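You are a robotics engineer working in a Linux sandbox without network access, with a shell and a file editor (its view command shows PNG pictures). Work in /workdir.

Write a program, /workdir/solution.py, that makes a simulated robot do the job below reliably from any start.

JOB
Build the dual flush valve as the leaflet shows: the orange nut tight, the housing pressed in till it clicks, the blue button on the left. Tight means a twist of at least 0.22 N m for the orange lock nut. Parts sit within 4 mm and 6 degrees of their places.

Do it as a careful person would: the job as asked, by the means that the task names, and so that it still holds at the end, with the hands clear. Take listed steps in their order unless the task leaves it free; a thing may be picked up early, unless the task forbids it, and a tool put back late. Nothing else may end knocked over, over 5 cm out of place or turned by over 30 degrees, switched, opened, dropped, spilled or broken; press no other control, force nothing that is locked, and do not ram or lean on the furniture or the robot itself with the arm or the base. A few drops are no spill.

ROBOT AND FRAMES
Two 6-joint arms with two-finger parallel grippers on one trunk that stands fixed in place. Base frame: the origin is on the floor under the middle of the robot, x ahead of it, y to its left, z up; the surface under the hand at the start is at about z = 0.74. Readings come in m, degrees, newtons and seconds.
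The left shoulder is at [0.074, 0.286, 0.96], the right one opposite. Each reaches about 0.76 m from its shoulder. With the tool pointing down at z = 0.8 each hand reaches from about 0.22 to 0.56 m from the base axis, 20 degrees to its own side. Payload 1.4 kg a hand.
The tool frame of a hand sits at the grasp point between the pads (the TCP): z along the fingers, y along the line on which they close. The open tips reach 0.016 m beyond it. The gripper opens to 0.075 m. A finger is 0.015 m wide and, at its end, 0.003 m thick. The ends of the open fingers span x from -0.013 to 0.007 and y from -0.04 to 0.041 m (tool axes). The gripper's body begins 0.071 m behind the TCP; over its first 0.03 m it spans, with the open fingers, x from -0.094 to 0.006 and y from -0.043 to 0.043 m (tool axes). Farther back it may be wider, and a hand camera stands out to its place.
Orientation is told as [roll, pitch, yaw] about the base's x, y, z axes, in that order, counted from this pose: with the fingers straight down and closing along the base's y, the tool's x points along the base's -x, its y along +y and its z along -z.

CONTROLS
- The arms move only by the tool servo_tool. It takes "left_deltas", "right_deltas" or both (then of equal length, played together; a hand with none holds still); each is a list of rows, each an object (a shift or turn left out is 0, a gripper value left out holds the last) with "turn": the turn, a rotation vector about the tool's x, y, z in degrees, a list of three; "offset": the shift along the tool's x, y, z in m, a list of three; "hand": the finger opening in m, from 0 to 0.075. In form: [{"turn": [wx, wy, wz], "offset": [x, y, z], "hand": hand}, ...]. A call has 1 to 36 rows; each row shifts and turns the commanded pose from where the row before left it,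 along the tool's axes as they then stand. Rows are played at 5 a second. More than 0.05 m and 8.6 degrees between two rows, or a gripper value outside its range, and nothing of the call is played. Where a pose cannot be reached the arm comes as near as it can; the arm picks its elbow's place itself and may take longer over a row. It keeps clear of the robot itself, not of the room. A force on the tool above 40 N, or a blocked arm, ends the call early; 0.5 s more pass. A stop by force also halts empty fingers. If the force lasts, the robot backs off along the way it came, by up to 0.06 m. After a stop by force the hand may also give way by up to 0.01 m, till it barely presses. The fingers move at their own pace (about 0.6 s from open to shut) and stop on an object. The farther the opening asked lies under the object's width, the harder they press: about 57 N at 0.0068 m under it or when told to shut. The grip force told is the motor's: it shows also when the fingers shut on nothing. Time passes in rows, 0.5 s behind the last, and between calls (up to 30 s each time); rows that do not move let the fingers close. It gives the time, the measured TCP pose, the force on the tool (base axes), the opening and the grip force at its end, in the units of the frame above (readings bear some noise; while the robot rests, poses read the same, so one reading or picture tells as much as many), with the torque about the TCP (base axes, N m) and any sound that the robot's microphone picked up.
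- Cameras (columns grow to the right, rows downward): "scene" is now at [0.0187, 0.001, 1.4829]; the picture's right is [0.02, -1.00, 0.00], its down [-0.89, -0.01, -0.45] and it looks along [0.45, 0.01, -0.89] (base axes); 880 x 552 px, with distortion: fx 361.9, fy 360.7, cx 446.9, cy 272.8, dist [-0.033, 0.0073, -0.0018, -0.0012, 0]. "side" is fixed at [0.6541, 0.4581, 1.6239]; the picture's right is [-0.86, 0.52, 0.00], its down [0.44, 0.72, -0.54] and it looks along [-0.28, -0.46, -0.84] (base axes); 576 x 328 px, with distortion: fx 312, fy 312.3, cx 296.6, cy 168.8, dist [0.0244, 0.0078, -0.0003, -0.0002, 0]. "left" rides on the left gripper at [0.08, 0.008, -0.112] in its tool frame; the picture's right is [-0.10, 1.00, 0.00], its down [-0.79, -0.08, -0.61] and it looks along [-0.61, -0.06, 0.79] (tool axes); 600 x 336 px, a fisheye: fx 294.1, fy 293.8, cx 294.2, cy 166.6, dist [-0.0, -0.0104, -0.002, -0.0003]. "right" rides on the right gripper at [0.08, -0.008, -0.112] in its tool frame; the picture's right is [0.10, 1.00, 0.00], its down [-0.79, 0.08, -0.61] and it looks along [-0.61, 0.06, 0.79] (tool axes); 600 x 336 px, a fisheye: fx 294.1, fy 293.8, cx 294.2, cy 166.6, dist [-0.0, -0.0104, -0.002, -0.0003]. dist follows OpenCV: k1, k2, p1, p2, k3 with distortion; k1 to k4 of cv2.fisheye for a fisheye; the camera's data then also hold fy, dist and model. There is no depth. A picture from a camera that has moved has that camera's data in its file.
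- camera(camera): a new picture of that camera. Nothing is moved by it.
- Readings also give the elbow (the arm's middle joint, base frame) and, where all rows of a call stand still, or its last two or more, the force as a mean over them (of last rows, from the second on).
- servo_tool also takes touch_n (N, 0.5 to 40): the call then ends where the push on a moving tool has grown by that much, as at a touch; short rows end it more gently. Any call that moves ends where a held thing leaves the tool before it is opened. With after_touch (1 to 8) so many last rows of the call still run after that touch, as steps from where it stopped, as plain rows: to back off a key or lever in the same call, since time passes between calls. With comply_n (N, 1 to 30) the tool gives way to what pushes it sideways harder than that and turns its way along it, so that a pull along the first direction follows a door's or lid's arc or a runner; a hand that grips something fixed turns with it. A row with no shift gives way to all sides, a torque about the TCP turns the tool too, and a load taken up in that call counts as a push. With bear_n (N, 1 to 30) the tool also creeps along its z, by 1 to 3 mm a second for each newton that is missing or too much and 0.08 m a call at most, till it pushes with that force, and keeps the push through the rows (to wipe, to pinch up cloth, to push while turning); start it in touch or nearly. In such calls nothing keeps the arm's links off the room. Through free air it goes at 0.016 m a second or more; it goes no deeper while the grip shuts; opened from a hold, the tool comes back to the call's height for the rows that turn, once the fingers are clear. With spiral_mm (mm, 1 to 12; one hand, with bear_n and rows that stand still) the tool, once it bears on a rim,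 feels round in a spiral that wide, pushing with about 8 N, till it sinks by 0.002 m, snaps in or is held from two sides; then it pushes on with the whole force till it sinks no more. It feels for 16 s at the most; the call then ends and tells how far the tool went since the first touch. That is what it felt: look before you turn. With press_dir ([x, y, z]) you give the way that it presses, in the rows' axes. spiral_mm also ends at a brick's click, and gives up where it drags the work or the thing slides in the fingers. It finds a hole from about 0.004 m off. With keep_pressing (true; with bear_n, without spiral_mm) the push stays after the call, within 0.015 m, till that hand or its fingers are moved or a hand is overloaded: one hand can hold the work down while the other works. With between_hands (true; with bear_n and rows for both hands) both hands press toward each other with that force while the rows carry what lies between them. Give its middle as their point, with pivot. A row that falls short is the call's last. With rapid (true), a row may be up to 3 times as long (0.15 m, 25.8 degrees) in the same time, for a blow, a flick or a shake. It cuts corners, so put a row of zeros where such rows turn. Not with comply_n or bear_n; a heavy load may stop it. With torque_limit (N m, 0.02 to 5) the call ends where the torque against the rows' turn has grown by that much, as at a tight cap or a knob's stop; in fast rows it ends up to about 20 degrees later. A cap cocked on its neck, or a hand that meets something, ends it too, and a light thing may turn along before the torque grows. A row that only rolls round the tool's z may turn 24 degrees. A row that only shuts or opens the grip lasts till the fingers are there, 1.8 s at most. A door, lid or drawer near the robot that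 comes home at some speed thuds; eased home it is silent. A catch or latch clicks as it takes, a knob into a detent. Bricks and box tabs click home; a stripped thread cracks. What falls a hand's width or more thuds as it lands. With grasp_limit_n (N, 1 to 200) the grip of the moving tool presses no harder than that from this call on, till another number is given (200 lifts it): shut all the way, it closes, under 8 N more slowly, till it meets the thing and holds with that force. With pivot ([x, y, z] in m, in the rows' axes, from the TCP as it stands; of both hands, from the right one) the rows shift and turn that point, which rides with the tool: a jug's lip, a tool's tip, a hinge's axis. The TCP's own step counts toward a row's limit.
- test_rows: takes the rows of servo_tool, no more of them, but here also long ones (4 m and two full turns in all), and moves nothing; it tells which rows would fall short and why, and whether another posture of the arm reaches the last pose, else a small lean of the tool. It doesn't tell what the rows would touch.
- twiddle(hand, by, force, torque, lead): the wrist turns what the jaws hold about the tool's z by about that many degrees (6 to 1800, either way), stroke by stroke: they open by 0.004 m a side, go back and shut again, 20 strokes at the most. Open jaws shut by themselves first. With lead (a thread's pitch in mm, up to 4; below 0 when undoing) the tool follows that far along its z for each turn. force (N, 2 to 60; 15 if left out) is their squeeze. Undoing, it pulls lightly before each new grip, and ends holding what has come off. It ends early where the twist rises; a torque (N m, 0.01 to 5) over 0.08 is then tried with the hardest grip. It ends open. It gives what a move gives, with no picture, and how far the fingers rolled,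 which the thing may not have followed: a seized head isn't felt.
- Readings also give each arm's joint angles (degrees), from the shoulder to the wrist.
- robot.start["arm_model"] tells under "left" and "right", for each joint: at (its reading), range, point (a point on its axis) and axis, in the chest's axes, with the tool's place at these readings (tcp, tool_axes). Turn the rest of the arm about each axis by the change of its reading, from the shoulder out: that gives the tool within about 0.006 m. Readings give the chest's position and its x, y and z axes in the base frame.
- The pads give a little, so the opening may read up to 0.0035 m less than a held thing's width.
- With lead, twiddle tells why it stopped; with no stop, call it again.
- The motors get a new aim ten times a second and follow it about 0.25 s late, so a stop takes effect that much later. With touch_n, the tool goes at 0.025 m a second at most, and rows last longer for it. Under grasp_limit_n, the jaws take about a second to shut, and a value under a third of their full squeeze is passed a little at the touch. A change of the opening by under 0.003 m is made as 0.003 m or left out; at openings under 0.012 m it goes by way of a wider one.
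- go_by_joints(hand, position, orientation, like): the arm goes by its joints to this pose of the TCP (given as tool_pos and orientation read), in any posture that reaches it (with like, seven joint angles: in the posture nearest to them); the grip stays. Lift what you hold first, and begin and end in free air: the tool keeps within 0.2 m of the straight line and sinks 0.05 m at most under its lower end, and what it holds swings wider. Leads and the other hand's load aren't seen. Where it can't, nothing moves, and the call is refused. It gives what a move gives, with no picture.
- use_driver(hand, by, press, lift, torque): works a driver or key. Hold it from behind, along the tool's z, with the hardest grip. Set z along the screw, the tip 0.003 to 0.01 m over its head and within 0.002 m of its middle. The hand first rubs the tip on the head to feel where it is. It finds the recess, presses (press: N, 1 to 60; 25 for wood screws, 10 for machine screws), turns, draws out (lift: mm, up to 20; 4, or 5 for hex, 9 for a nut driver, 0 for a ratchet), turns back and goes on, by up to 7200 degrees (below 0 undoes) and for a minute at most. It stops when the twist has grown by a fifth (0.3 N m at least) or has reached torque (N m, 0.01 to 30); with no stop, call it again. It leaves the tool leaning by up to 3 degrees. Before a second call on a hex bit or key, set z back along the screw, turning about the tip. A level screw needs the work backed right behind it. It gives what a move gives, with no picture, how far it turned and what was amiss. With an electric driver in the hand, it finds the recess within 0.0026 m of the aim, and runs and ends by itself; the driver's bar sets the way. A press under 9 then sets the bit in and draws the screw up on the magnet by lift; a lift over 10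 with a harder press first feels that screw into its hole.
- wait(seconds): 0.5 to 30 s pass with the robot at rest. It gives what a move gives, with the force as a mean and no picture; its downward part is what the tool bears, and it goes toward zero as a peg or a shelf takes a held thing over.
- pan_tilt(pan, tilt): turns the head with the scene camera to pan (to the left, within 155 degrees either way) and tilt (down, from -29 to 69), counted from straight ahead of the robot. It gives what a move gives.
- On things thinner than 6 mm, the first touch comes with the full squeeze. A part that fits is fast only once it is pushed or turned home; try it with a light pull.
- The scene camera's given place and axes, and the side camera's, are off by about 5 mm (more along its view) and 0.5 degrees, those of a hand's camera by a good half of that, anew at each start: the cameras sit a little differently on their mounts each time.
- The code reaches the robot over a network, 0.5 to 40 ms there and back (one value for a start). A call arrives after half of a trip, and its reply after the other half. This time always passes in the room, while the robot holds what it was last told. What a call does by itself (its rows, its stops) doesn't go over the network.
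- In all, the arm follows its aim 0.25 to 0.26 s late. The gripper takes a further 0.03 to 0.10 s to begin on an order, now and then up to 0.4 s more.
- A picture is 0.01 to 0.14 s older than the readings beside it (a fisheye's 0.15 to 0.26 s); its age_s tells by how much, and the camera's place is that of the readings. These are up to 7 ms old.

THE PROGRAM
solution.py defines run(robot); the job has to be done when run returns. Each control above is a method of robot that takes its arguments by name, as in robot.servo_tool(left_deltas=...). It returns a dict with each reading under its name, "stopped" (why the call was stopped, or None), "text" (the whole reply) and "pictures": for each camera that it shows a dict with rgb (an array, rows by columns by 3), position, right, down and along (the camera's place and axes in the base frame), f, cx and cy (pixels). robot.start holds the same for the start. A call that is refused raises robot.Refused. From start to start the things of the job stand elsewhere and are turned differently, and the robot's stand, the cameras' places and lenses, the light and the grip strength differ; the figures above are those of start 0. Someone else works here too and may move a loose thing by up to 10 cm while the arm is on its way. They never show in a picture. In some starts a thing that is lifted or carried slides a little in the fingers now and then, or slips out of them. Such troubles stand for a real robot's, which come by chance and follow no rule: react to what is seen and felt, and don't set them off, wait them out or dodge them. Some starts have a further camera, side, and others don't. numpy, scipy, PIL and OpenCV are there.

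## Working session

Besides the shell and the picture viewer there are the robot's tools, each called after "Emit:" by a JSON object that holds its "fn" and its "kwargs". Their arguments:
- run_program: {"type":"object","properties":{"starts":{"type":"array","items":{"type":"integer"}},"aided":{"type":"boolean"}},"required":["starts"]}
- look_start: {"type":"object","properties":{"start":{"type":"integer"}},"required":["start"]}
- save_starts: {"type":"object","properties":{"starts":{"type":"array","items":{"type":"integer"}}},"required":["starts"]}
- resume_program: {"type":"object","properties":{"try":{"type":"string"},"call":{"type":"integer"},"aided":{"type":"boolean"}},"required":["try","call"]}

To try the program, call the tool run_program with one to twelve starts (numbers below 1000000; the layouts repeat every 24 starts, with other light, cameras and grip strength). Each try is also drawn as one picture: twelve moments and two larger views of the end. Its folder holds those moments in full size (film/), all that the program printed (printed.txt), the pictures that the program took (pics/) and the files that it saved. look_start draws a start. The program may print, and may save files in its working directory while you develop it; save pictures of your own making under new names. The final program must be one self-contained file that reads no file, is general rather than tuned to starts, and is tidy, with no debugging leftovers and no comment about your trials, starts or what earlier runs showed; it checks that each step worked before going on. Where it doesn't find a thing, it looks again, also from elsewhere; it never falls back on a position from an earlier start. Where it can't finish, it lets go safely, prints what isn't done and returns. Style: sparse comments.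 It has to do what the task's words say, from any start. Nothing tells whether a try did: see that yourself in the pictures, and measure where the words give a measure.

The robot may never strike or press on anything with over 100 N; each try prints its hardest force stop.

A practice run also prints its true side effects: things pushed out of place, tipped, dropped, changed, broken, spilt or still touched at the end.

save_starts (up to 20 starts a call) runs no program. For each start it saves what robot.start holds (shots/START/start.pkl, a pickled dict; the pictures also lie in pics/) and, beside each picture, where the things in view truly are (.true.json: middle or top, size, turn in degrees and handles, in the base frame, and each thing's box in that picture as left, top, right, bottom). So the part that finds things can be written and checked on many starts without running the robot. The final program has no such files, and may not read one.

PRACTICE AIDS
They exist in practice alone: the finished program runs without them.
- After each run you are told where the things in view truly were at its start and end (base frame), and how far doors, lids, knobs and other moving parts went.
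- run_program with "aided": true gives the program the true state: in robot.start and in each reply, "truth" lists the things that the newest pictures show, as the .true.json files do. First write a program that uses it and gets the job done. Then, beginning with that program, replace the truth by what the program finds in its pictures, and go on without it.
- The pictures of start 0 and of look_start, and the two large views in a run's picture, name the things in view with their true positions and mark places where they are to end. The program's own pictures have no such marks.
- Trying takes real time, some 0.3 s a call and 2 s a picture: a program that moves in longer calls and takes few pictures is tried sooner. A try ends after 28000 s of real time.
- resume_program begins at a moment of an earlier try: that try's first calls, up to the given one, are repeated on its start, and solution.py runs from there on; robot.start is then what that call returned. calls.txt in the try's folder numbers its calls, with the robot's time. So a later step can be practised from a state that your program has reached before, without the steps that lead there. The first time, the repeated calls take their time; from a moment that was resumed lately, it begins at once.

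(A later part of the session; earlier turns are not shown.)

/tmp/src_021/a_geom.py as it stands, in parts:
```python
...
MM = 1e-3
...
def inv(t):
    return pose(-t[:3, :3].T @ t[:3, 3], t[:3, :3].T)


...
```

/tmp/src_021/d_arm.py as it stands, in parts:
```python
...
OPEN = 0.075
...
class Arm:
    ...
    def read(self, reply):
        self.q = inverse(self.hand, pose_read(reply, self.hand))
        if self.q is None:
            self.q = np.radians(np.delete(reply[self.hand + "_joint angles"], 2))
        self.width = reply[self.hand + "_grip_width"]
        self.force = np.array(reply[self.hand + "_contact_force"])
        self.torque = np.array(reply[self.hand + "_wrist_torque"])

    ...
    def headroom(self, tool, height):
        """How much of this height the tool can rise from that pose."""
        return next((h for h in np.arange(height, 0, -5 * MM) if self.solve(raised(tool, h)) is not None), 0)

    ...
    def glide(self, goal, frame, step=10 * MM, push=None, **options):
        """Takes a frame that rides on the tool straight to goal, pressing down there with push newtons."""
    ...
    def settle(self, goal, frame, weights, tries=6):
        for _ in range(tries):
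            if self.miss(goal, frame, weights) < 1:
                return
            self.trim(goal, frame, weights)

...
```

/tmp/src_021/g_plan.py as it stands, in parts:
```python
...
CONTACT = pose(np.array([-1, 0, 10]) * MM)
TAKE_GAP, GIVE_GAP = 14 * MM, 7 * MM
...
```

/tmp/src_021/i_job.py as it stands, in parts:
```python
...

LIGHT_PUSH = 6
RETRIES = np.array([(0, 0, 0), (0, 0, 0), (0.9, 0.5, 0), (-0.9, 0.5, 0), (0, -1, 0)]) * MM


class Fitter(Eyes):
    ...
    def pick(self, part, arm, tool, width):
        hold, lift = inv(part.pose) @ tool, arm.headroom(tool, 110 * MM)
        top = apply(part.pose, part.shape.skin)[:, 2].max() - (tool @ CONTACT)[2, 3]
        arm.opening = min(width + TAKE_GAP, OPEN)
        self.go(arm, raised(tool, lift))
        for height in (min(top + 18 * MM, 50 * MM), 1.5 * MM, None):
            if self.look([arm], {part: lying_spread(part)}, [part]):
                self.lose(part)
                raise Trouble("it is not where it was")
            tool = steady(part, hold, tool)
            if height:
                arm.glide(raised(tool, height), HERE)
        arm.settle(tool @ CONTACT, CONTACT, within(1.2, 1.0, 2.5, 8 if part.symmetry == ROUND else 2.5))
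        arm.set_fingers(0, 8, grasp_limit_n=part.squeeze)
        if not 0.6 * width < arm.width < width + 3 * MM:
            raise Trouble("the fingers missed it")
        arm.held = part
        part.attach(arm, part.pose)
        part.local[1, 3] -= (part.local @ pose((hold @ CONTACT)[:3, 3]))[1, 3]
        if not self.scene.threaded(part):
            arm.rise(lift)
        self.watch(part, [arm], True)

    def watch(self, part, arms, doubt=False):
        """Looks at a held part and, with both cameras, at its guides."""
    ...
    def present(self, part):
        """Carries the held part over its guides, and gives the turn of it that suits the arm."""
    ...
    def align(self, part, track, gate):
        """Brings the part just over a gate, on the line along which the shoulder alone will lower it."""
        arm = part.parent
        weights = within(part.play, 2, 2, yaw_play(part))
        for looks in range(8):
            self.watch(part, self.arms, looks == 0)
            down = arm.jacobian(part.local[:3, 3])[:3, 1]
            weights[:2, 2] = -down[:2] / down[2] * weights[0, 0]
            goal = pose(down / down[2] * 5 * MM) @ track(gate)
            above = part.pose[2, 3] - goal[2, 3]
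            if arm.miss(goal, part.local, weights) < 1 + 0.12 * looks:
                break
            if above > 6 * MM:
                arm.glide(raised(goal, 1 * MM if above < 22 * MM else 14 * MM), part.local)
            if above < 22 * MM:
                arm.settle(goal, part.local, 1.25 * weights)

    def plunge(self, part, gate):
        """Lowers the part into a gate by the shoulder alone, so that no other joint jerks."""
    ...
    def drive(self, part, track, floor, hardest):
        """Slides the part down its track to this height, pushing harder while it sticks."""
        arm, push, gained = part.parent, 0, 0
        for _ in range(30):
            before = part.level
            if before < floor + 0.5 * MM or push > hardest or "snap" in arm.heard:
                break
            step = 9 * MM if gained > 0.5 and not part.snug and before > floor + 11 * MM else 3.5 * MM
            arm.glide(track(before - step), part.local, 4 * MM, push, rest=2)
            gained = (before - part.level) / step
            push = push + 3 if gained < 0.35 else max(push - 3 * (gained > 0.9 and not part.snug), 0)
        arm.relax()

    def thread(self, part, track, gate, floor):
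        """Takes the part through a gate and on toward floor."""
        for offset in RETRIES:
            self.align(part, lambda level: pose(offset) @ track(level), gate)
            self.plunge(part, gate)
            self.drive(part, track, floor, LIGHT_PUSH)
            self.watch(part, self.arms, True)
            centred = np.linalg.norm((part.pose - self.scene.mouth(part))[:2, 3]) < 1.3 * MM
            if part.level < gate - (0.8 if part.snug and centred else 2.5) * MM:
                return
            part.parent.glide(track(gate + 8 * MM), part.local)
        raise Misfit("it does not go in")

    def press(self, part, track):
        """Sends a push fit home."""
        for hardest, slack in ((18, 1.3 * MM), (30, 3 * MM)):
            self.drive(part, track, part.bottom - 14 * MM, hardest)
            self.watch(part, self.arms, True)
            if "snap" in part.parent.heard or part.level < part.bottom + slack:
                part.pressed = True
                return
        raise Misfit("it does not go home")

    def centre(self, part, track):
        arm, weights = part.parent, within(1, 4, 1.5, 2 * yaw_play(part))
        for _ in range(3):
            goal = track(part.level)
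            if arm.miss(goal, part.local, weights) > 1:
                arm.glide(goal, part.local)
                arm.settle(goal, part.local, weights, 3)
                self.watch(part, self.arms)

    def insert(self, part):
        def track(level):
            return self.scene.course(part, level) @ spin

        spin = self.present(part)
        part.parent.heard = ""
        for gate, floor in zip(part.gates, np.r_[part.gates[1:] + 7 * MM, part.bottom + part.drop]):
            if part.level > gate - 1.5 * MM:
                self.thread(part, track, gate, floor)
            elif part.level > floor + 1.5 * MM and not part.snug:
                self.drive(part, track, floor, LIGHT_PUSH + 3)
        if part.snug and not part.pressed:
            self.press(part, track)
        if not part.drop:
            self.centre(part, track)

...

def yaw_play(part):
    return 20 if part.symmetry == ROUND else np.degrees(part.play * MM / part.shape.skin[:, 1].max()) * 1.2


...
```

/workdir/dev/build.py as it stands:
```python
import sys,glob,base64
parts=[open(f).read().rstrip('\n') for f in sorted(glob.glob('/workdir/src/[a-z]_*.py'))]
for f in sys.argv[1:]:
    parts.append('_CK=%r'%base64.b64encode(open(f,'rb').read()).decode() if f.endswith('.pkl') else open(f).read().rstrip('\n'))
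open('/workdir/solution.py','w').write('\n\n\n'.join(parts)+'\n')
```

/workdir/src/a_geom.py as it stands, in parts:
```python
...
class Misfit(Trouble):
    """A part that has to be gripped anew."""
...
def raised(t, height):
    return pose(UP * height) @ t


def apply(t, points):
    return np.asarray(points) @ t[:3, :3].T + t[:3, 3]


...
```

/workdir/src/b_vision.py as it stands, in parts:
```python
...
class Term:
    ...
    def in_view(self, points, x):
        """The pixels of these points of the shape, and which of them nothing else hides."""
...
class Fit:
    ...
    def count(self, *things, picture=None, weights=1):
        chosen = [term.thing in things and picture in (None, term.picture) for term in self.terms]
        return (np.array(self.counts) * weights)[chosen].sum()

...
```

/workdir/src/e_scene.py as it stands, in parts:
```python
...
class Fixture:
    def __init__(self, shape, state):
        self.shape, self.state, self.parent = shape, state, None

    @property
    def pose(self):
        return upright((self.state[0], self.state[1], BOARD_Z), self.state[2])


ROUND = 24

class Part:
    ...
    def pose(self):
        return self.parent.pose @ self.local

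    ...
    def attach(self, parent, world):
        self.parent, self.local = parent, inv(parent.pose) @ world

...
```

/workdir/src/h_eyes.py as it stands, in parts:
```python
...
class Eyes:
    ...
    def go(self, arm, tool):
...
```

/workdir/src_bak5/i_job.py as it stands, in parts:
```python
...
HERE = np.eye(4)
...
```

```bash
cd /workdir; cat src/h_eyes.py; cat src/g_plan.py
```

```text
# ---------------------------------------------------------------- looking around

# Where each arm looks, from the outlet and toward its own side, and from which azimuth.
SURVEY = (((0, 0), -45), ((-0.14, 0.22), 0), ((-0.02, 0.25), 15), ((0.1, 0.22), 0), ((-0.1, 0.36), 0), ((-0.02, 0.12), -75))
WIDER = (((-0.18, 0.04), -40), ((0.07, 0.06), -25), ((0.02, 0.42), 30), ((-0.12, 0.1), -100))
STANDING = [(0, 0, 0)]
FALLEN = [(0, 90, 0), (0, 180, 0), (90, 0, 0)]
SURE, FAINT = 0.3, 0.15


class Eyes:
    """Moves the arms through free space and keeps the scene up to date."""

    def __init__(self, robot):
        self.scene = Scene(robot)
        self.arms, self.parts = self.scene.arms, self.scene.parts
        self.lost, self.surveys = set(self.arms), 0

    def go(self, arm, tool):
        q = arm.solve(tool, 0.2)
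        if q is None:
            raise Misfit("the %s arm does not reach" % arm.hand)
        self.park(arm.other)
        for margin in (TRAVEL_GAP, TRAVEL_GAP / 2):
            path = Space(self.scene, arm).route(q, margin)
            if path is not None:
                return arm.follow(path)
        raise Trouble("no free way for the %s arm" % arm.hand)

    def park(self, arm):
        home = arm.solve(pose((0.30, 0.36 * SIDE[arm.hand], 1.02), attitude(0, 45 * DEG)))
        path = Space(self.scene, arm).route(home) if np.abs(home - arm.q).max() > 5 * DEG else None
        if path is not None:
            arm.follow(path)

    def calibrate(self):
        for arm in self.arms + self.arms:
            self.park(arm)
        for arm in self.arms:
            shots = []
            for opening in (0.04, OPEN):
                arm.set_fingers(opening)
                shots.append(self.scene.shoot(arm))
            self.scene.fit_mount(arm, shots)

    def shoot(self, arms):
        pictures = [self.scene.shoot(arm) for arm in arms]
        self.scene.age()
        for picture in pictures:
            if picture.arm in self.lost and self.scene.sight(picture):
                self.lost.remove(picture.arm)
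        return [prepare(picture) for picture in pictures if picture.arm not in self.lost]

    def digest(self, pictures, free, doubted=()):
        """Takes in the pictures; gives those of the free parts that are not about where they were thought to be."""
        scene = self.scene
        fit = scene.fit(pictures, free)
        agreements = [scene.agreement(fit, picture) for picture in pictures]
        if any([scene.mend(*pair) for pair in zip(pictures, agreements) if pair[1] < SOUND]):
            fit = scene.fit(pictures, free)
        for part in free:
            if trust(fit, part) < (0.55 if part in doubted else 0.27):
                wide = scene.fit(pictures, {part: 4 * free[part]}, 250)
                if trust(wide, part) > max(trust(fit, part) + 0.06, 0.22):
                    part.follow(wide)
                    fit = scene.fit(pictures, free)
        missing = [part for part in free if trust(fit, part) < FAINT]
        if missing:
            fit = scene.fit(pictures, {part: free[part] for part in free if part not in missing})
        scene.accept(fit)
        return missing

    def look(self, arms, free=None, doubted=()):
        return self.digest(self.shoot(arms), free or {}, doubted)

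    def view(self, arm, target, azimuth):
        def cost(eye, way):
            return 4 * (way - azimuth) ** 2 + 3 * np.linalg.norm(eye - target) + 4 * abs(np.linalg.norm((eye - target)[:2]) - 0.2)

        arm.opening = OPEN
        space = Space(self.scene, arm)
        for q in islice(viewpoint(space, target, (0.36, 0.4), (15, 25, 35, 45), cost), 6):
            path = space.route(q)
            if path is not None:
                arm.follow(path)
                pictures = self.shoot([arm])
                if pictures:
                    self.digest(pictures, {})
                return pictures
        return []

    def survey(self):
        """Pictures of the whole board, from other places each time."""
        pictures, turn = [], (0, 25, -25)[self.surveys % 3]
        self.scene.blind = True
        try:
            for arm in self.arms:
                side = SIDE[arm.hand]
                self.park(arm.other)
                for (x, y), azimuth in SURVEY + WIDER * (self.surveys > 0):
                    pictures += self.view(arm, apply(self.scene.board.pose, (x, y * side, 0)), (azimuth + turn) * side * DEG)
            self.park(self.arms[1])
        finally:
            self.scene.blind, self.surveys = False, self.surveys + 1
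        if self.lost:
            raise Trouble("the outlet was not found")
        return pictures

    def known(self, but):
        """Shapes and places, in the board's frame, of the other things that stand somewhere."""
        back = inv(self.scene.board.pose)
        things = [self.scene.board, self.scene.outlet] + [p for p in self.parts if p.parent and p.parent not in self.arms]
        return [(thing.shape, back @ thing.pose) for thing in things if thing is not but]

    def identify(self, pictures, wanted):
        """Checks the loose parts and looks for those whose place is not known; the wanted one may be on its guides."""
        scene = self.scene
        for part in self.parts:
            if part.parent is scene.board and refine(part, part.local, pictures, self.known(part))[0] < SURE:
                part.parent = None
        for part in sorted(self.parts, key=lambda part: (part.tint in ("pale", "grey"), -part.height)):
            if part.parent:
                continue
            known, found = self.known(part), (0.0, None)
            for at in HOLDERS if "leg" in part.name else ():
                place = pose(np.r_[at, 0] * MM)
                if found[0] < SURE and not overlaps(part.shape, place, known):
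                    found = refine(part, place, pictures, known)
            for rests in (STANDING, FALLEN[:2 if part.symmetry == ROUND else 3]):
                if found[0] < SURE:
                    found = max(found, search(part, pictures, known, rests), key=lambda result: result[0])
            if found[0] > FAINT:
                part.parent, part.local = scene.board, level(part.shape, found[1])
            if part is wanted and found[0] < SURE:
                places = [scene.course(part, height) for height in np.arange(part.bottom, part.entry + 5 * MM, 6 * MM)]
                score, place = max((refine(part, inv(scene.board.pose) @ place, pictures, known, False) for place in places),
                                   key=lambda result: result[0])
                if score > max(found[0], FAINT):
                    part.attach(scene.outlet, scene.board.pose @ place)

    def locate(self, parts, wanted=None):
        for _ in range(3):
            if not all(part.parent for part in parts):
                self.identify(self.survey(), wanted)


def level(shape, place):
    """The place made exactly upright and put on the ground, if it nearly is so."""
    if lean_of(place) > 5.5 * DEG:
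        return place
    return upright((*place[:2, 3], ground(apply(place, shape.middle))), yaw_of(place))


def lying_spread(part):
    on_ground = lean_of(part.local) < 0.1 * DEG and part.level < 1 * MM
    sizes = (4, 4, 0.5, 0, 0, 4) if on_ground else (4, 4, 2, 3, 3, 3)
    return spread(upright(apply(part.pose, part.shape.middle)), sizes, part.pose[:3, 3])


def held_spread(part):
    turns = (0.6, 0.7, 0.6) if part.squeeze > 40 else (1.5, 4, 1.5)
    return spread(part.parent.pose @ CONTACT, (2, 0.5, 2, *turns), part.pose[:3, 3])


def seated_spread(part, height=0.1):
    shift, lean = part.sway
    return spread(part.pose, (shift, shift, height, lean, lean, 1), part.pose[:3, 3])
# ---------------------------------------------------------------- free space

ROOM = Shape().box(1500, 1500, 600, TABLE_Z / MM).box(300, 600, 600, 886, (-127, 0)).tube(40, 800, 1500, 0, (0, 0))
SHOULDERS = Shape().tube(70, 860, 1010, 0, (60, 300)).tube(70, 860, 1010, 0, (60, -300))
WALLS = Shape().box(900, 100, -200, 900, (0, 692)).box(900, 100, -200, 900, (0, -730))
LEAFLET = Shape().box(4, 330, 0, 330)
UNSEEN = Shape().box(220, 500, 0, 140)
RAISE = np.array([0, -1.0, 0, 1.0, 0, 0])
TRAVEL_GAP = 22 * MM


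class Space:
    """The obstacles that one arm has to mind, as they stand now."""

    def __init__(self, scene, arm, other=True, moved=None):
        self.arm = arm
        places = {part: part.pose for part in scene.parts if part.parent and part.parent not in scene.arms}
        places.update(moved or {})
        self.solids = [(thing.shape, thing.pose) for thing in (scene.board, scene.outlet)]
        self.solids += [(part.shape, place) for part, place in places.items() if place is not None]
        self.solids += [(ROOM, HERE), (WALLS, scene.board.pose)]
        self.solids += [(LEAFLET, scene.board.pose @ pose((0.145, 0, -0.009), rot((0, 32 * DEG, 0))))]
        if scene.blind:
            self.solids.append((UNSEEN, scene.board.pose))
        self.solids = [(shape, inv(place), apply(place, shape.middle)) for shape, place in self.solids]
        self.rival = self.outline(arm.other, arm.other.q, arm.other.width) if other else None

    @staticmethod
    def outline(arm, q, width):
        balls = arm.balls(q, width)
        if arm.held:
            skin = apply(arm.true(q) @ arm.held.local, arm.held.shape.skin)
            balls = np.vstack([np.c_[skin, np.zeros(len(skin))], balls])
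        return balls

    def clearance(self, q, width, loaded=True, enough=30 * MM):
        balls = self.outline(self.arm, q, width) if loaded else self.arm.balls(q, width)
        points, radii = balls[:, :3], balls[:, 3]
        least = min(enough, (SHOULDERS.distance(points[:-LINKS]) - radii[:-LINKS]).min())
        for shape, back, middle in self.solids:
            near = np.linalg.norm(points - middle, axis=1) - radii < shape.radius + least
            if near.any():
                least = min(least, (shape.distance(apply(back, points[near])) - radii[near]).min())
        if self.rival is not None:
            apart = cdist(points[::-2], self.rival[::-2, :3]) - radii[::-2, None] - self.rival[::-2, 3]
            least = min(least, apart.min() - 25 * MM)
        return least

    def climbs(self, q):
        """Lists of readings that lead up from q, the shortest first."""
        tool = self.arm.true(q)
        top = self.arm.solve(raised(tool, self.arm.headroom(tool, 70 * MM)), 0)
        ways = [[q, q + angle * RAISE] for angle in np.radians([0, 6, 14, 24, 34])]
        return ways + [[q, top, top + angle * RAISE] for angle in np.radians([0, 10, 24]) if top is not None]

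    def route(self, goal, margin=TRAVEL_GAP):
        """A path of readings to goal that rises as far as it takes to keep clear, or None."""
        arm = self.arm
        ends = [(arm.true(q)[:2, 3], self.clearance(q, arm.width)) for q in (arm.q, goal)]
        pairs = product(enumerate(self.climbs(arm.q)), enumerate(self.climbs(goal)))
        for (_, up), (_, down) in sorted(pairs, key=lambda pair: pair[0][0] + pair[1][0]):
            corners = np.clip(up + down[::-1], *(LIMITS.T + [[2 * DEG], [-2 * DEG]]))
            path = np.vstack([between(p, q) for p, q in zip(corners, corners[1:])])
            for q in path[np.argsort(np.arange(len(path)) % 5, kind="stable")]:
                here = arm.true(q)[:2, 3]
                need = min(margin, *(free + 0.2 * np.linalg.norm(here - end) - 3 * MM for end, free in ends))
                if self.clearance(q, arm.width) < need:
                    break
            else:
                return path
        return None


def between(a, b):
    """Readings from a to b, one for each row, that start and end gently."""
    size = np.max(np.abs(b - a) / np.radians([4, 3.5, 4, 6, 7, 10]))
    share = np.linspace(0, 1, int(1.4 * size + 2.5) if size > 0.02 else 1)[1:, None]
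    return a + (b - a) * (0.4 * share + 0.3 * (1 - np.cos(np.pi * share)))


def awkward(q):
    """How far a posture is from a comfortable one."""
    slack = np.minimum(q - LIMITS[:, 0], LIMITS[:, 1] - q) / np.radians([20, 20, 35, 14, 35, 25])
    return 3 * np.sum(np.maximum(1 - slack, 0) ** 2) + 0.25 * (q[4] - np.pi / 2) ** 2 + 0.15 * q[5] ** 2


def viewpoint(space, target, distances, slopes, cost, ray=20 * DEG):
    """Readings that put target in the camera's clear view; cost(eye, azimuth) ranks them."""
    arm, options = space.arm, []
    for distance, slope, azimuth in product(distances, np.radians(slopes), np.radians(np.arange(-150, 151, 15))):
        eye = target - distance * (heading(azimuth) * np.sin(slope) - UP * np.cos(slope))
        turn = attitude(azimuth, slope - ray)
        q = arm.solve(pose(eye - turn @ arm.mount[:3, 3], turn), 2)
        if q is not None:
            options.append((awkward(q) + cost(eye, azimuth), q))
    for _, q in sorted(options, key=lambda option: option[0]):
        if space.clearance(q, OPEN) > TRAVEL_GAP:
            yield q


# ---------------------------------------------------------------- grasps

CONTACT = pose(np.array([-1, 0, 10]) * MM)
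TAKE_GAP, GIVE_GAP = 14 * MM, 7 * MM
HOVER = 35 * MM
TILTS = np.radians([-30, -15, 0, 10, 20, 30, 40, 50, 60, 75])


def fits(space, tool, width, opening, lift, spare=1.6):
    """A cost for holding something of this width with the tool there, or None if there is no room."""
    arm = space.arm
    q, above, over = (arm.solve(raised(tool, height), spare) for height in (0, 10 * MM, lift))
    if q is None or above is None or over is None:
        return None
    near = min(space.clearance(q, w, False, 3 * MM) for w in (width, opening))
    if near < (spare - 1.2) * 2 * MM:
        return None
    room = space.clearance(above, opening, False, 10 * MM)
    return None if room < 1.5 * spare * MM else 3 * (1 - room / (10 * MM)) ** 2 + (1 - near / (3 * MM)) ** 2


def ranked(arm, tools, tried=()):
    """Cost and pose of the tool poses that the arm reaches, the comfortable and untried ones first."""
    options = []
    for tool in tools:
        q = arm.solve(tool, 0.5)
        if q is not None:
            repeats = sum(other is arm and np.linalg.norm(gap(tool, old)[3:]) < 22 * DEG for other, old in tried)
            options.append((awkward(q) + repeats ** 2, tool))
    return sorted(options, key=lambda option: option[0])


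def best_fit(space, options, *sizes):
    best = (np.inf, None)
    for cost, tool in options:
        if cost < best[0]:
            extra = fits(space, tool, *sizes)
            if extra is not None and cost + extra < best[0]:
                best = (cost + extra, tool)
    return best


def spins(part, place):
    return [place @ upright((0, 0, 0), 2 * np.pi * k / part.symmetry) for k in range(part.symmetry)]


def plan_grasp(scene, part, goals, lift, spare=1.6):
    """Arm, tool pose and width of the best grasp with which the part can also be set down at a goal, or None."""
    plans, top = [], apply(part.pose, part.shape.skin)[:, 2].max()
    rolls = np.radians([0, -5, 5] if spare < 1.5 and part.symmetry != ROUND else [0])
    for arm in scene.arms:
        space = Space(scene, arm, False, {part: None})
        for (height, width, azimuths), tilt, roll in product(part.grips, TILTS, rolls):
            point = UP * (height + 0.5 * width * abs(roll)) * MM
            holds = [pose(point, rot(heading(a) * roll) @ attitude(a, tilt)) @ inv(CONTACT) for a in np.radians(azimuths)]
            for group in [holds] if part.symmetry in (ROUND, 4) else [[hold] for hold in holds]:
                takes = ranked(arm, [part.pose @ hold for hold in group], part.tried)
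                gives = takes and ranked(arm, [spin @ group[0] for goal in goals for spin in spins(part, goal)])
                if gives:
                    base = 0.5 * (tilt - 15 * DEG) ** 2 + 25 * abs(roll)
                    plans.append((base + takes[0][0] + gives[0][0], base, space, takes, gives, width * MM))
    best = (np.inf, None)
    for least, base, space, takes, gives, width in sorted(plans, key=lambda plan: plan[0]):
        if least < best[0]:
            over = max(50 * MM, top - takes[0][1][2, 3] + 35 * MM)
            take, tool = best_fit(space, takes, width, min(width + TAKE_GAP, OPEN), over, spare)
            cost = base + take + (best_fit(space, gives, width, width + GIVE_GAP, lift, spare)[0] if take < best[0] else 0)
            if cost < best[0]:
                best = (cost, (space.arm, tool, width))
    return best[1]


def plan_setting(scene, part, spare=1.6):
    """The best grasp with which the part can be taken from where it is to its seat, or None."""
    goal = raised(scene.outlet.pose @ part.seat, part.drop)
    return plan_grasp(scene, part, [goal], part.entry - part.bottom - part.drop + HOVER, spare)


def plan_hold(space, part, place, lift):
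    """The best tool pose that puts the held part at this place, turned as its symmetry allows, or None."""
    arm = space.arm
    options = ranked(arm, [spin @ inv(part.local) for spin in spins(part, place)])
    return best_fit(space, options, arm.width, min(arm.width + GIVE_GAP, OPEN), lift, 0.6)[1]


def free_spots(scene, part):
    """Points on the board with room for the part, those before the outlet first."""
    spots = apply(scene.board.pose, np.array(list(product(range(-130, 71, 40), range(-320, 321, 40), [0]))) * MM)
    things = [scene.outlet] + [other for other in scene.parts if other.parent and other is not part]
    skins = [apply(thing.pose, thing.shape.skin) for thing in things] + [apply(scene.board.pose, np.c_[PEGS + HOLDERS, [0] * 4] * MM)]
    room = cdist(spots[:, :2], np.vstack(skins)[:, :2]).min(1)
    spots = spots[room > np.hypot(*part.shape.skin[:, :2].T).max() + 35 * MM]
    return sorted(spots, key=lambda spot: np.linalg.norm(spot[:2] - (0.36, scene.outlet.pose[1, 3] / 2)))


def berths(scene, part):
    """Upright places on the board from which the part can be taken to its seat."""
    kept = part.parent, part.local
    yaws = np.arange(0, 2 * np.pi / part.symmetry - 0.01, 30 * DEG)
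    for spot, yaw in product(free_spots(scene, part)[:14], yaws):
        part.attach(scene.board, upright(spot, yaw))
        plan = plan_setting(scene, part, 2.0)
        part.parent, part.local = kept
        if plan:
            yield upright(spot, yaw)
```

```bash
cd /workdir; grep -h -o "heard[^\"]\{0,40\}" runs/021_start*/log.txt | sort | uniq -c | sort -rn | head; grep -n "heard" runs/021_start*/log.txt | cut -c1-170 | head -20; cat dev/debug.py
```

```text
      3 heard: snap
runs/021_start0/log.txt:1360:1021 1916s REPLY None heard: snap
runs/021_start11/log.txt:1287: 886 1676s REPLY None heard: snap
runs/021_start5/log.txt:1937:1599 2664s REPLY None heard: snap
import pickle as _pk, time as _time, traceback as _tb, os as _os, base64 as _b64
np.set_printoptions(precision=2,suppress=True,linewidth=220)
_LOG=[]; _REC=[]; _S={'n':0,'job':None,'truth':{},'depth':0,'clock':0,'t0':_time.time()}
_TN={'red valve seal':'red seal','green valve float':'green float','blue valve float':'blue float','float cage':'cage','orange lock nut':'orange nut','valve bridge':'bridge','blue push button':'blue button','green push button':'green button','bridge leg':'leg','flush valve outlet':'outlet'}
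def log(*a):
    with open('log.txt','a') as f: f.write('%4d %4.0fs '%(_S['n'],_S['clock'])+' '.join(str(x) for x in a)+'\n')
def _mm(v): return np.asarray(v)/np.array([MM]*3+[DEG]*3)[:len(v)]
class _Proxy:
    def __init__(s,r): s._r=r; s.start=r.start; s.Refused=r.Refused
    def __getattr__(s,k):
        f=getattr(s._r,k)
        def g(**kw):
            r=f(**kw); _S['n']+=1;
            if k=='go_by_joints': log('RESET',kw['hand'])
            _S['clock']=r.get('clock',_S['clock']); t=r.get('text','')
            extra=[l for l in t.split('\n') if l and not l.startswith(('clock','left_','right_','chest','head pan','left joints allow','right joints allow'))]
            if k!='camera' and (r.get('stopped') or extra): log('REPLY',r.get('stopped'),' / '.join(extra)[:400])
            if k=='camera' and r.get('truth'): _S['truth']=r['truth']
            return r
        return g
def _wrap(cls,name,after=None,before=None):
    f=getattr(cls,name)
    def g(self,*a,**k):
        if before: before(self,*a,**k)
        r=f(self,*a,**k)
        if after: after(self,r,*a,**k)
        return r
    setattr(cls,name,g)
def _rel(p):
    t=inv(_S['job'].scene.outlet.pose)@p.pose
    return np.r_[t[:3,3]/MM,t[:2,2]/DEG,yaw_of(t)/DEG].round(1)
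def _true(p):
    T=_S['truth']; o=[t for t in T if 'outlet' in t['name']]
    c=[t for t in T if _TN.get(t['name'],t['name']) in p.name]
    if not o or not c: return ''
    e=apply(inv(_S['job'].scene.outlet.pose)@p.pose,p.shape.middle)/MM
    v=[((np.array(t['centre'])-(*o[0]['centre'][:2],BOARD_Z))/MM,t) for t in c]; v,t=min(v,key=lambda x:np.linalg.norm(x[0]-e))
    return 'true mid %s tilt %s yaw %s err %s'%(v.round(0),t['tilt'],t['yaw'],(e-v).round(1))
def _overlay(fit):
    ims=[]
    for pic in dict.fromkeys(t.picture for t in fit.terms):
        ts=[t for t in fit.terms if t.picture is pic]; sc=3
        im=cv2.resize((255*(np.asarray(pic.data['rgb'])/255.)**.7).astype(np.uint8),None,fx=sc,fy=sc,interpolation=cv2.INTER_CUBIC)
        for k,t in enumerate(ts):
            if t.sample(fit.x):
                for u,v in t.pixels[::2]: cv2.circle(im,(int(((u+.5)*sc-.5)*16),int(((v+.5)*sc-.5)*16)),10,[(0,255,255),(255,0,255),(255,255,0),(0,255,0)][k%4],-1,cv2.LINE_AA,4)
        t=ts[min(2,len(ts)-1)]; u,v=pic.project(apply(t.place(fit.x),t.shape.middle)); w,h=240,200
        u=int(np.clip(u-w/2,0,600-w))*sc; v=int(np.clip(v-h/2,0,336-h))*sc
        ims.append(im[v:v+h*sc,u:u+w*sc][::-1,::-1])
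    cv2.imwrite('o%04d.jpg'%_S['n'],np.hstack(ims)[...,::-1])
def _acc(self,r,fit):
    pics=list(dict.fromkeys(t.picture for t in fit.terms)); free=[t for t in fit.poses if isinstance(t,Part)]
    log('  fit',' '.join('%s B%d/%.2f O%d/%.2f'%(p.arm.hand[0],fit.count(self.board,picture=p),fit.backing(self.board,picture=p),fit.count(self.outlet,picture=p),fit.backing(self.outlet,picture=p)) for p in pics),'z %.1f'%np.linalg.norm(fit.z[:18]),'zp %.1f'%np.linalg.norm(fit.z[18:]))
    for t in free: log('      ',t.name,'%d/%.2f/%.2f'%(fit.count(t),fit.backing(t),trust(fit,t)),_rel(t),_true(t))
    if free: _overlay(fit)
    _REC.append(('fit',_S['n'],[(None,p.arm.hand,p.arm.q.copy(),p.width) for p in pics],_state(_S['job'])))
def _fit(self,fit,pictures,free=None,tries=60):
    if tries==250: log('  wide',*['%s %.2f'%(t.name,trust(fit,t)) for t in free])
_wrap(Scene,'fit',_fit); _wrap(Scene,'accept',_acc)
_wrap(Scene,'mend',lambda s,r,p,a:log('  MEND',p.arm.hand,'%.2f'%a,r))
_wrap(Scene,'sight',lambda s,r,p:log('  SIGHT',p.arm.hand,r))
_wrap(Eyes,'digest',lambda j,r,*a,**k:r and log('  MISSING',*[p.name for p in r]))
_wrap(Scene,'fit_mount',lambda s,r,a,p:log('mount',a.hand,r,_mm(gap(a.mount,a.told_mount))))
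def _cmd(a,r,*x,**k):
    _REC.append(('cmd',_S['n'],a.hand,a.aim.copy(),a.q.copy(),a.force,a.torque,a.width))
_wrap(Arm,'command',_cmd)
_wrap(Arm,'glide',lambda a,r,goal,frame,*x,**k:log('  glide',a.hand,'miss',_mm(gap(a.pose@frame,goal)).round(1),_rel(a.held) if a.held else '','F',a.force,'push',x[1] if len(x)>1 else k.get('push','')))
_wrap(Arm,'settle',lambda a,r,goal,frame,w,*x,**k:log('  settle',_S['n']-_S['n0'],'%.1f'%a.miss(goal,frame,w),_mm(gap(a.pose@frame,goal)).round(1)),lambda *a,**k:_S.update(n0=_S['n']))
_wrap(Arm,'set_fingers',lambda a,r,o,*x,**k:log('  fingers',a.hand,round(o/MM,1),'->',round(a.width/MM,1),r[a.hand+'_grasp_force']))
def _ident(j,r,*a):
    for p in j.parts: log('   ',p.name,*((_rel(p),_true(p)) if p.parent else [None]))
_wrap(Eyes,'identify',_ident)
_search=search
def search(part,pictures,known,rests,*a,**k):
    t=_time.time(); r=_search(part,pictures,known,rests,*a,**k); log('  search',part.name,len(rests),'%.2f'%r[0],None if r[1] is None else (r[1][:3,3]/MM).round(0),'%.0fs'%(_time.time()-t)); return r
def _show(x):
    if isinstance(x,Part): return x.name
    if isinstance(x,Arm): return x.hand
    if isinstance(x,float): return '%.4f'%x
    if isinstance(x,np.ndarray) and x.shape==(4,4): return '[%s az %.0f t %.0f]'%(x[:3,3].round(3),np.arctan2(-x[0,1],x[1,1])/DEG,np.arctan2(-x[2,0],-x[2,2])/DEG)
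    return ''
for _c in (Fitter,Job):
  for _n,_f in list(vars(_c).items()):
    if callable(_f) and _n not in('watch','__init__','persist','build'): _wrap(_c,_n,None,lambda j,*a,_n=_n,**k:log(_n.upper(),*map(_show,a)))
_wrap(Eyes,'survey',None,lambda j:log('SURVEY'))
_wrap(Fitter,'plunge',lambda j,r,p,*a:log('  plunged',_rel(p),'F',p.parent.force))
_wrap(Fitter,'align',lambda j,r,p,t,g:log('  aligned',_mm(gap(p.pose,t(g))).round(1)))
_wrap(Job,'stroke',lambda j,r,n,a,ang,sq,idle:log('  twists',np.round(r,2),'idle %.2f'%np.median(idle),'level %.1f'%(n.level/MM),'outlet yaw %.1f'%(j.scene.state[-1]/DEG)))
_wrap(Job,'install',lambda j,r,p,a:log('DONE',p.name,_rel(p),'off %.1f'%(j.scene.misplaced(p)/MM),_true(p),'cpu %.0f real %.0f'%(_time.process_time(),_time.time()-_S['t0'])))
def _state(j):
    sc=j.scene; all_=sc.anchors+sc.parts
    return dict(state=sc.state.copy(),cov=sc.cov.copy(),arms=[dict(mount=a.mount,told_mount=a.told_mount,aim=a.aim,ordered=a.ordered,opening=a.opening,q_seen=a.q_seen,q=a.q,width=a.width,lags=a.lags.copy(),bias=a.bias) for a in sc.arms],
        parts=[(all_.index(p.parent) if p.parent else None,None if p.local is None else p.local.copy(),p.pressed) for p in sc.parts],n=_S['n'],extra={k:v for k,v in vars(j).items() if isinstance(v,(bool,int,float,str))})
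def _restore(j,d):
    sc=j.scene; sc.state[:]=d['state']; sc.cov=d['cov']; sc.blind=False; j.lost=set(); _S['n']=d['n']; vars(j).update(d.get('extra',{}))
    for a,x in zip(sc.arms,d['arms']): vars(a).update(x)
    for p,(i,l,pr) in zip(sc.parts,d['parts']):
        p.parent,p.local,p.pressed=(None if i is None else (sc.anchors+sc.parts)[i]),l,pr
        if i in(0,1): sc.arms[i].held=p
def _check(j,*a,**k): _pk.dump(_state(j),open('ck%04d.pkl'%_S['n'],'wb')); log('CHECKPOINT')
for _n in('install','tighten'): _wrap(Job,_n,None,_check)
_init=Eyes.__init__
def _init2(self,robot): _init(self,robot); _S['job']=self
Eyes.__init__=_init2
_Tinit=Trouble.__init__
Trouble.__init__=lambda s,*a:(log('TROUBLE',*a),_Tinit(s,*a))[1]
_run=run; _CK=None; _main=None
def run(robot):
    robot=_Proxy(robot); t=_time.time()
    try:
        if _CK:
            robot.start={**robot.start,'pictures':{h:robot.camera(camera=h)['pictures'][h] for h in HANDS}}
            job=Job(robot); _restore(job,_pk.loads(_b64.b64decode(_CK))); _S['n']+=2; _main(job)
        elif _main: _main(Job(robot))
        else: _run(robot)
    except Exception:
        log(_tb.format_exc()); print(_tb.format_exc()[-400:])
    log('END real %.0fs cpu %.0f'%(_time.time()-t,_time.process_time())); _pk.dump(_REC,open('rec.pkl','wb'))
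```

```bash
cd /workdir; python - <<'EOF'
import re
p='src/i_job.py'; s=open(p).read()
def rep(a,b):
    global s
    assert s.count(a)==1,(a,s.count(a))
    s=s.replace(a,b)
rep('''LIGHT_PUSH = 6
RETRIES = np.array([(0, 0, 0), (0, 0, 0), (0.9, 0.5, 0), (-0.9, 0.5, 0), (0, -1, 0)]) * MM
''','''LIGHT_PUSH, FAINT_PUSH = 6, 3
RETRIES = np.array([(0, 0, 0), (0, 0, 0), (1, 0.6, 0), (-1, 0.6, 0), (0, -1.15, 0),
                    (0, 0, 0), (-1, -0.6, 0), (1, -0.6, 0), (0, 1.15, 0)])
''')
rep('''        hold, lift = inv(part.pose) @ tool, arm.headroom(tool, 110 * MM)
        top = apply(part.pose, part.shape.skin)[:, 2].max() - (tool @ CONTACT)[2, 3]
        arm.opening = min(width + TAKE_GAP, OPEN)
        self.go(arm, raised(tool, lift))
        for height in (min(top + 18 * MM, 50 * MM), 1.5 * MM, None):
''','''        part.tried.append((arm, tool))
        hold, lift = inv(part.pose) @ tool, arm.headroom(tool, 110 * MM)
        low = min(apply(part.pose, part.shape.skin)[:, 2].max() - (tool @ CONTACT)[2, 3] + 18 * MM, 50 * MM)
        first = next((h for h in np.arange(lift, low, -20 * MM) if in_view(part, raised(tool, h) @ arm.mount)), low)
        arm.opening, arm.clicked = min(width + TAKE_GAP, OPEN), False
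        self.go(arm, raised(tool, lift))
        if first < lift:
            arm.glide(raised(tool, first), HERE)
        for height in (low, 1.5 * MM, None):
''')
rep('''                arm.settle(goal, part.local, 1.25 * weights)
''','''                arm.settle(goal, part.local, 1.25 * weights, 10 if part.clicks else 6)
''')
rep('''        arm, push, gained = part.parent, 0, 0
        for _ in range(30):
            before = part.level
            if before < floor + 0.5 * MM or push > hardest or "snap" in arm.heard:
                break
            step = 9 * MM if gained > 0.5 and not part.snug and before > floor + 11 * MM else 3.5 * MM
            arm.glide(track(before - step), part.local, 4 * MM, push, rest=2)
''','''        arm, push, gained, aside = part.parent, 0, 0, np.zeros(3)
        for _ in range(30):
            before = part.level
            if before < floor + 0.5 * MM or push > hardest or part.latched:
                break
            if part.clicks and push > LIGHT_PUSH:
                aside[:2] = np.clip(aside[:2] + 0.5 * (track(before) - part.pose)[:2, 3], -10 * MM, 10 * MM)
            step = 9 * MM if gained > 0.5 and not part.snug and before > floor + 20 * MM * part.clicks + 11 * MM else 3.5 * MM
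            arm.glide(pose(aside) @ track(before - step), part.local, 4 * MM, push, rest=2)
''')
rep(''' and before > floor + 20 * MM * part.clicks + 11 * MM''',''' and before > floor + 11 * MM''')
rep('''        for offset in RETRIES:
            self.align(part, lambda level: pose(offset) @ track(level), gate)
            self.plunge(part, gate)
            self.drive(part, track, floor, LIGHT_PUSH)
''','''        for offset in RETRIES[:None if part.clicks else 5] * part.play * MM:
            self.align(part, lambda level: pose(offset) @ track(level), gate)
            self.plunge(part, gate)
            self.drive(part, track, floor, FAINT_PUSH if part.clicks else LIGHT_PUSH)
''')
rep('''            if part.level < gate - (0.8 if part.snug and centred else 2.5) * MM:
                return
''','''            if part.latched or part.level < gate - (0.8 if part.snug and centred else 3.5 if part.clicks else 2.5) * MM:
                return
''')
rep('''        """Sends a push fit home."""
        for hardest, slack in ((18, 1.3 * MM), (30, 3 * MM)):
            self.drive(part, track, part.bottom - 14 * MM, hardest)
            self.watch(part, self.arms, True)
            if "snap" in part.parent.heard or part.level < part.bottom + slack:
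                part.pressed = True
                return
        raise Misfit("it does not go home")
''','''        """Sends a push fit or a latch home."""
        for hardest, slack in ((30, -np.inf), (33, 1.3 * MM)) if part.clicks else ((18, 1.3 * MM), (30, 3 * MM)):
            self.drive(part, track, part.bottom - 14 * MM, hardest)
            self.watch(part, self.arms, True)
            if part.latched or part.level < part.bottom + slack:
                part.pressed = True
                for guide in part.guides:
                    guide.attach(part, raised(part.pose, guide.bottom - part.bottom))
                return
        raise Misfit("it does not go home")
''')
rep('''            goal = track(part.level)
''','''            goal = track(max(part.level, part.bottom + 0.5 * MM))
''')
rep('''        spin = self.present(part)
        part.parent.heard = ""
''','''        spin = self.present(part)
''')
rep('''        if part.snug and not part.pressed:
''','''        if (part.snug or part.clicks) and not part.pressed:
''')
rep('''def yaw_play(part):''','''def in_view(part, camera):
    _, down, ahead = apply(inv(camera) @ part.pose, part.shape.middle)
    return abs(down) < 0.5 * ahead


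def yaw_play(part):''')
open(p,'w').write(s)
p='src/e_scene.py'; s=open(p).read()
rep('''    @property
    def strain(self):''','''    @property
    def latched(self):
        return self.clicks and self.parent.clicked

    @property
    def strain(self):''')
open(p,'w').write(s)
EOF
sed -n 1,60p src/b_vision.py | grep -n "told" ; cat dev/dry.py; cat dev/t3.py
```

```text
"""Dry run of the logic with ideal kinematics and no vision."""
import os,sys; os.makedirs('/tmp/dry',exist_ok=True); os.chdir('/workdir')
exec(open('/workdir/dev/t3.py').read().split('for s in map')[0])
from fake import Fake
truths={s:truth(s) for s in map(int,sys.argv[1:])}
os.chdir('/tmp/dry'); 
exec(open('/workdir/dev/debug.py').read())
Eyes.shoot=lambda j,arms:[]
Scene.fit_mount=lambda *a:True
Scene.shoot=lambda *a:None
def _identify(j,pics,wanted):
    sc=j.scene; T=truths[S]; P={p.name:p for p in sc.parts}
    for t in T:
        p=P.get(NAMES.get(t['name'],t['name']))
        if p and not p.parent: p.attach(sc.board,upright((*t['centre'][:2],.74 if t['foot_top_z'][0]<.745 and t['tilt']<2 else .749),(t['yaw']+90)*DEG))
    for p,h in zip(sc.parts[6:8],HOLDERS):
        if not p.parent: p.attach(sc.board,sc.board.pose@pose((h[0]*MM,h[1]*MM,0)))
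Eyes.identify=_identify
_i3=Eyes.__init__
def _i4(j,robot):
    _i3(j,robot); j.lost=set(); o=[t for t in truths[S] if 'outlet' in t['name']]; o=o[0]['centre'] if o else (.51,-.07); j.scene.state[-6:]=[o[0],o[1],0]*2
Eyes.__init__=_i4
trust=lambda f,p:0.5
_overlay=lambda f:None
LAG*=1e-3
class F(Fake):
    def reply(s):
        r=Fake.reply(s); j=_S['job']
        for h in HANDS:
            r[h+'_grasp_force']=0
            if s.w[h]==0: r[h+'_grip_width']=_S.get('w',0.02)
            nut=j.parts[5]
            if nut.parent and nut.level<NUT_HOME+.3*MM: _S['tw']=_S.get('tw',0)+.02; r[h+'_wrist_torque']=[0,0,_S['tw']]
        return r
    def go_by_joints(s,**k): return s.reply()
_wrap(Fitter,'pick',None,lambda j,p,a,t,w:_S.update(w=w))
for S in truths:
    if os.path.exists('log.txt'): os.remove('log.txt')
    _S.update(n=0,tw=0); t0=time.time(); run(F(globals(),r.start)); print(S,'calls',_S['n'],'%.0fs'%(time.time()-t0)); os.rename('log.txt','log%d.txt'%S)
exec(open('/workdir/dev/vis.py').read())
from tools_truth import truth
NAMES={'red valve seal':'red seal','green valve float':'green float','blue valve float':'blue float','float cage':'cage','orange lock nut':'orange nut','valve bridge':'bridge','blue push button':'blue button','green push button':'green button'}
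class R: pass
r=R(); r.start=pickle.load(open('shots/0/start.pkl','rb'))
def desc(plan): 
    if plan is None: return 'NONE'
    arm,tool,w=plan; return f"{arm.hand[0]} t{np.arccos(-tool[2,2])/DEG*np.sign(-tool[2,0]+1e-9):.0f}"
for s in map(int,sys.argv[1:]):
    T=truth(s); job=Job(r); sc=job.scene; sc.blind=False; o=[t for t in T if 'outlet' in t['name']]; o=o[0]['centre'] if o else (.51,-.07)
    sc.state[-6:]=[o[0],o[1],0]*2; P={p.name:p for p in sc.parts}
    for t in T:
        p=P.get(NAMES.get(t['name'],t['name']))
        if p: p.attach(sc.board,upright((*t['centre'][:2],.74 if t['foot_top_z'][0]<.745 and t['tilt']<2 else .749),(t['yaw']+90)*DEG))
    for p,h in zip(sc.parts[6:8],HOLDERS): p.attach(sc.board,sc.board.pose@pose((h[0]*MM,h[1]*MM,0)))
    sc.parts=[p for p in sc.parts if p.parent]; out=[]; t0=time.time()
    for p in sc.parts:
        plan=plan_setting(sc,p); d=desc(plan)
        if not plan:
            plan=plan_setting(sc,p,1.0); d+='>'+desc(plan)
        if not plan:
            t1=time.time(); b=list(islice(berths(sc,p),8)); plan=plan_grasp(sc,p,b,HOVER,1.0); d+='>%d berths %.0fs '%(len(b),time.time()-t1)+desc(plan)
        out.append(f"{p.name[:5]}:"+d)
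        p.attach(sc.outlet,sc.outlet.pose@p.seat)
        if 'nut' in p.name:
            a,t,f,l=job.sweep(p); out.append('sweep %s %.0f %.0f..%.0f'%(a.hand[0],t/DEG,f/DEG,l/DEG))
    print(s,o[:2],' | '.join(out),round(time.time()-t0),flush=True)
```

```bash
cd /workdir; sed -i 's/((30, -np.inf), (33, 1.3 \* MM)) if part.clicks/((30, -np.inf), (30, 1.3 * MM)) if part.clicks/' src/i_job.py; python dev/build.py; nproc; cat dev/vis.py | head -20; (for g in "0 1 2 3 4 5" "6 7 8 9 10 11" "12 13 14 15 16 17" "18 19 20 21 22 23"; do OMP_NUM_THREADS=1 timeout 550 python dev/t3.py $g > /tmp/t3_${g%% *}.txt 2>&1 & done; wait); cat /tmp/t3_0.txt /tmp/t3_6.txt /tmp/t3_12.txt /tmp/t3_18.txt | cut -c1-330
```

```text
2
import sys,glob,pickle,json,time
sys.path+=['/workdir/dev','/workdir']
from mont import *
for _f in sorted(glob.glob('/workdir/src/[a-z]_*.py')): exec(compile(open(_f).read(),_f,'exec'))
np.set_printoptions(precision=2,suppress=True,linewidth=200)
def draw(terms,x,sc=3,crop=None,gam=0.7):
    pic=terms[0].picture
    im=(255*(np.asarray(pic.data['rgb'])/255.)**gam).astype(np.uint8)
    im=cv2.resize(im,None,fx=sc,fy=sc,interpolation=cv2.INTER_CUBIC)
    for k,t in enumerate(terms):
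        if not t.sample(x): continue
        for u,v in t.pixels: cv2.circle(im,(int(((u+.5)*sc-.5)*16),int(((v+.5)*sc-.5)*16)),int(9 if sc>2 else 6),[(0,255,255),(255,0,255),(255,255,0),(0,255,0)][k%4],-1,cv2.LINE_AA,4)
    if crop is not None:
        u,v,w,h=crop; u=int(np.clip(u-w//2,0,im.shape[1]/sc-w)*sc); v=int(np.clip(v-h//2,0,im.shape[0]/sc-h)*sc)
        im=im[v:v+int(h*sc),u:u+int(w*sc)]
    return im
def read_pose(r,h): return pose(r[h+'_tool_pos'],Rotation.from_euler('xyz',r[h+'_orientation'],degrees=True).as_matrix()@DOWN)
class DimTerm(Term):
    def __init__(s,pic,make,place,cols,dcols,**k):
        Term.__init__(s,pic,None,place,**k); s.make=make; s.cols=cols; s.dcols=dcols
0 [0.41, -0.02] red s:l t10 | overf:l t10 | green:l t30 | blue :l t10 | cage:l t20 | orang:l t20 | sweep l 40 20..-100 | left :r t10 | right:r t10 | bridg:r t10 | butto:r t20 | blue :r t20 | green:r t20 4
1 [0.41, 0.03] red s:r t10 | overf:l t10 | green:l t20 | blue :r t20 | cage:l t10 | orang:l t20 | sweep r 40 100..-20 | left :r t20 | right:r t10 | bridg:l t10 | butto:r t20 | blue :r t30 | green:r t30 4
2 [0.51, -0.02] red s:r t20 | overf:l t30 | green:l t30 | blue :l t30 | cage:l t30 | orang:l t30 | sweep r 40 90..-30 | left :r t30 | right:r t20 | bridg:l t50 | butto:r t30 | blue :r t40 | green:l t50 3
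3 [0.41, -0.02] red s:r t10 | overf:r t10 | green:r t50 | blue :l t10 | cage:l t20 | orang:l t20 | sweep l 40 20..-100 | left :r t10 | right:r t10 | bridg:r t10 | butto:l t20 | blue :r t20 | green:r t20 4
4 [0.51, -0.07] red s:r t20 | overf:r t30 | green:l t40 | blue :r t20 | cage:l t40 | orang:l t30 | sweep r 40 90..-30 | left :r t30 | right:r t20 | bridg:r t30 | butto:r t20 | blue :r t30 | green:r t40 3
5 [0.46, 0.13] red s:l t20 | overf:l t10 | green:l t10 | blue :l t10 | cage:l t20 | orang:l t20 | sweep l 40 40..-80 | left :l t40 | right:r t30 | bridg:NONE>r t50 | butto:l t10 | blue :l t20 | green:l t30 4
6 [0.46, -0.07] red s:l t20 | overf:l t30 | green:r t20 | blue :r t10 | cage:r t20 | orang:l t30 | sweep l 40 20..-100 | left :r t20 | right:r t10 | bridg:r t20 | butto:r t20 | blue :l t60 | green:r t30 4
7 [0.51, 0.13] red s:l t10 | overf:l t10 | green:l t20 | blue :l t20 | cage:l t20 | orang:l t20 | sweep l 40 40..-80 | left :r t50 | right:r t40 | bridg:NONE>NONE>8 berths 1s r t50 | butto:l t20 | blue :NONE>r t60 | green:r t60 5
8 [0.41, 0.08] red s:l t10 | overf:l t10 | green:l t20 | blue :r t20 | cage:l t10 | orang:l t20 | sweep r 40 110..-10 | left :r t30 | right:r t20 | bridg:l t20 | butto:r t30 | blue :l t20 | green:r t30 4
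9 [0.41, -0.07] red s:r t10 | overf:r t10 | green:r t20 | blue :r t10 | cage:l t20 | orang:l t20 | sweep l 40 10..-110 | left :r t10 | right:r t10 | bridg:r t10 | butto:r t10 | blue :r t20 | green:r t20 4
10 [0.46, 0.08] red s:l t10 | overf:l t10 | green:l t20 | blue :l t10 | cage:l t20 | orang:l t20 | sweep r 40 100..-20 | left :r t40 | right:r t20 | bridg:r t40 | butto:l t20 | blue :l t30 | green:l t30 4
11 [0.41, 0.08] red s:l t10 | overf:l t20 | green:r t20 | blue :l t10 | cage:l t10 | orang:l t20 | sweep r 40 110..-10 | left :r t30 | right:r t20 | bridg:NONE>r t21 | butto:l t10 | blue :r t40 | green:r t30 3
12 [0.46, 0.03] red s:l t10 | overf:l t10 | green:l t20 | blue :l t20 | cage:l t30 | orang:l t20 | sweep r 40 100..-20 | left :r t30 | right:r t20 | bridg:r t30 | butto:r t30 | blue :l t30 | green:r t40 4
13 [0.41, 0.03] red s:r t10 | overf:l t0 | green:l t20 | blue :l t10 | cage:r t20 | orang:l t20 | sweep r 40 100..-20 | left :r t20 | right:r t10 | bridg:l t30 | butto:NONE>l t40 | blue :r t40 | green:r t30 5
14 [0.41, 0.03] red s:l t20 | overf:l t10 | green:l t20 | blue :l t10 | cage:l t10 | orang:l t20 | sweep r 40 100..-20 | left :r t20 | right:r t10 | bridg:r t20 | butto:r t20 | blue :r t30 | green:r t30 4
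15 [0.46, 0.08] red s:l t10 | overf:l t10 | green:l t20 | blue :l t10 | cage:l t30 | orang:l t20 | sweep r 40 100..-20 | left :r t40 | right:r t20 | bridg:l t20 | butto:l t20 | blue :l t30 | green:l t30 4
16 [0.46, -0.02] red s:r t10 | overf:l t20 | green:r t20 | blue :l t20 | cage:l t30 | orang:l t20 | sweep l 40 20..-100 | left :r t20 | right:r t10 | bridg:r t20 | butto:r t20 | blue :r t30 | green:r t30 4
17 [0.51, -0.07] red s:r t20 | overf:l t40 | green:r t20 | blue :r t50 | cage:r t20 | orang:l t30 | sweep r 40 90..-30 | left :r t30 | right:r t20 | bridg:l t50 | butto:l t50 | blue :r t60 | green:r t40 3
18 [0.46, 0.13] red s:l t10 | overf:l t10 | green:l t20 | blue :l t10 | cage:l t10 | orang:l t20 | sweep l 40 40..-80 | left :l t40 | right:r t30 | bridg:r t50 | butto:l t10 | blue :r t60 | green:l t30 4
19 [0.51, 0.03] red s:l t20 | overf:l t20 | green:l t20 | blue :l t30 | cage:l t30 | orang:l t30 | sweep r 40 100..-20 | left :r t40 | right:r t20 | bridg:l t40 | butto:l t30 | blue :r t50 | green:l t50 3
20 (0.51, -0.07) red s:l t30 | overf:r t20 | green:r t20 | blue :r t20 | cage:r t40 | orang:l t30 | sweep r 40 90..-30 | left :r t30 | right:r t20 | bridg:l t50 | butto:r t20 | blue :r t30 | green:r t40 3
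21 [0.41, 0.03] red s:r t10 | overf:r t10 | green:l t20 | blue :r t20 | cage:l t10 | orang:l t20 | sweep r 40 100..-20 | left :r t20 | right:r t10 | bridg:r t20 | butto:l t40 | blue :r t30 | green:r t30 4
22 [0.41, -0.07] red s:l t20 | overf:r t10 | green:l t20 | blue :l t20 | cage:l t20 | orang:l t20 | sweep l 40 10..-110 | left :r t10 | right:r t10 | bridg:r t10 | butto:r t10 | blue :r t20 | green:r t20 4
23 [0.41, 0.03] red s:l t10 | overf:r t10 | green:r t20 | blue :r t50 | cage:l t10 | orang:l t20 | sweep r 40 100..-20 | left :r t20 | right:r t10 | bridg:r t20 | butto:r t20 | blue :r t30 | green:l t30 5
```

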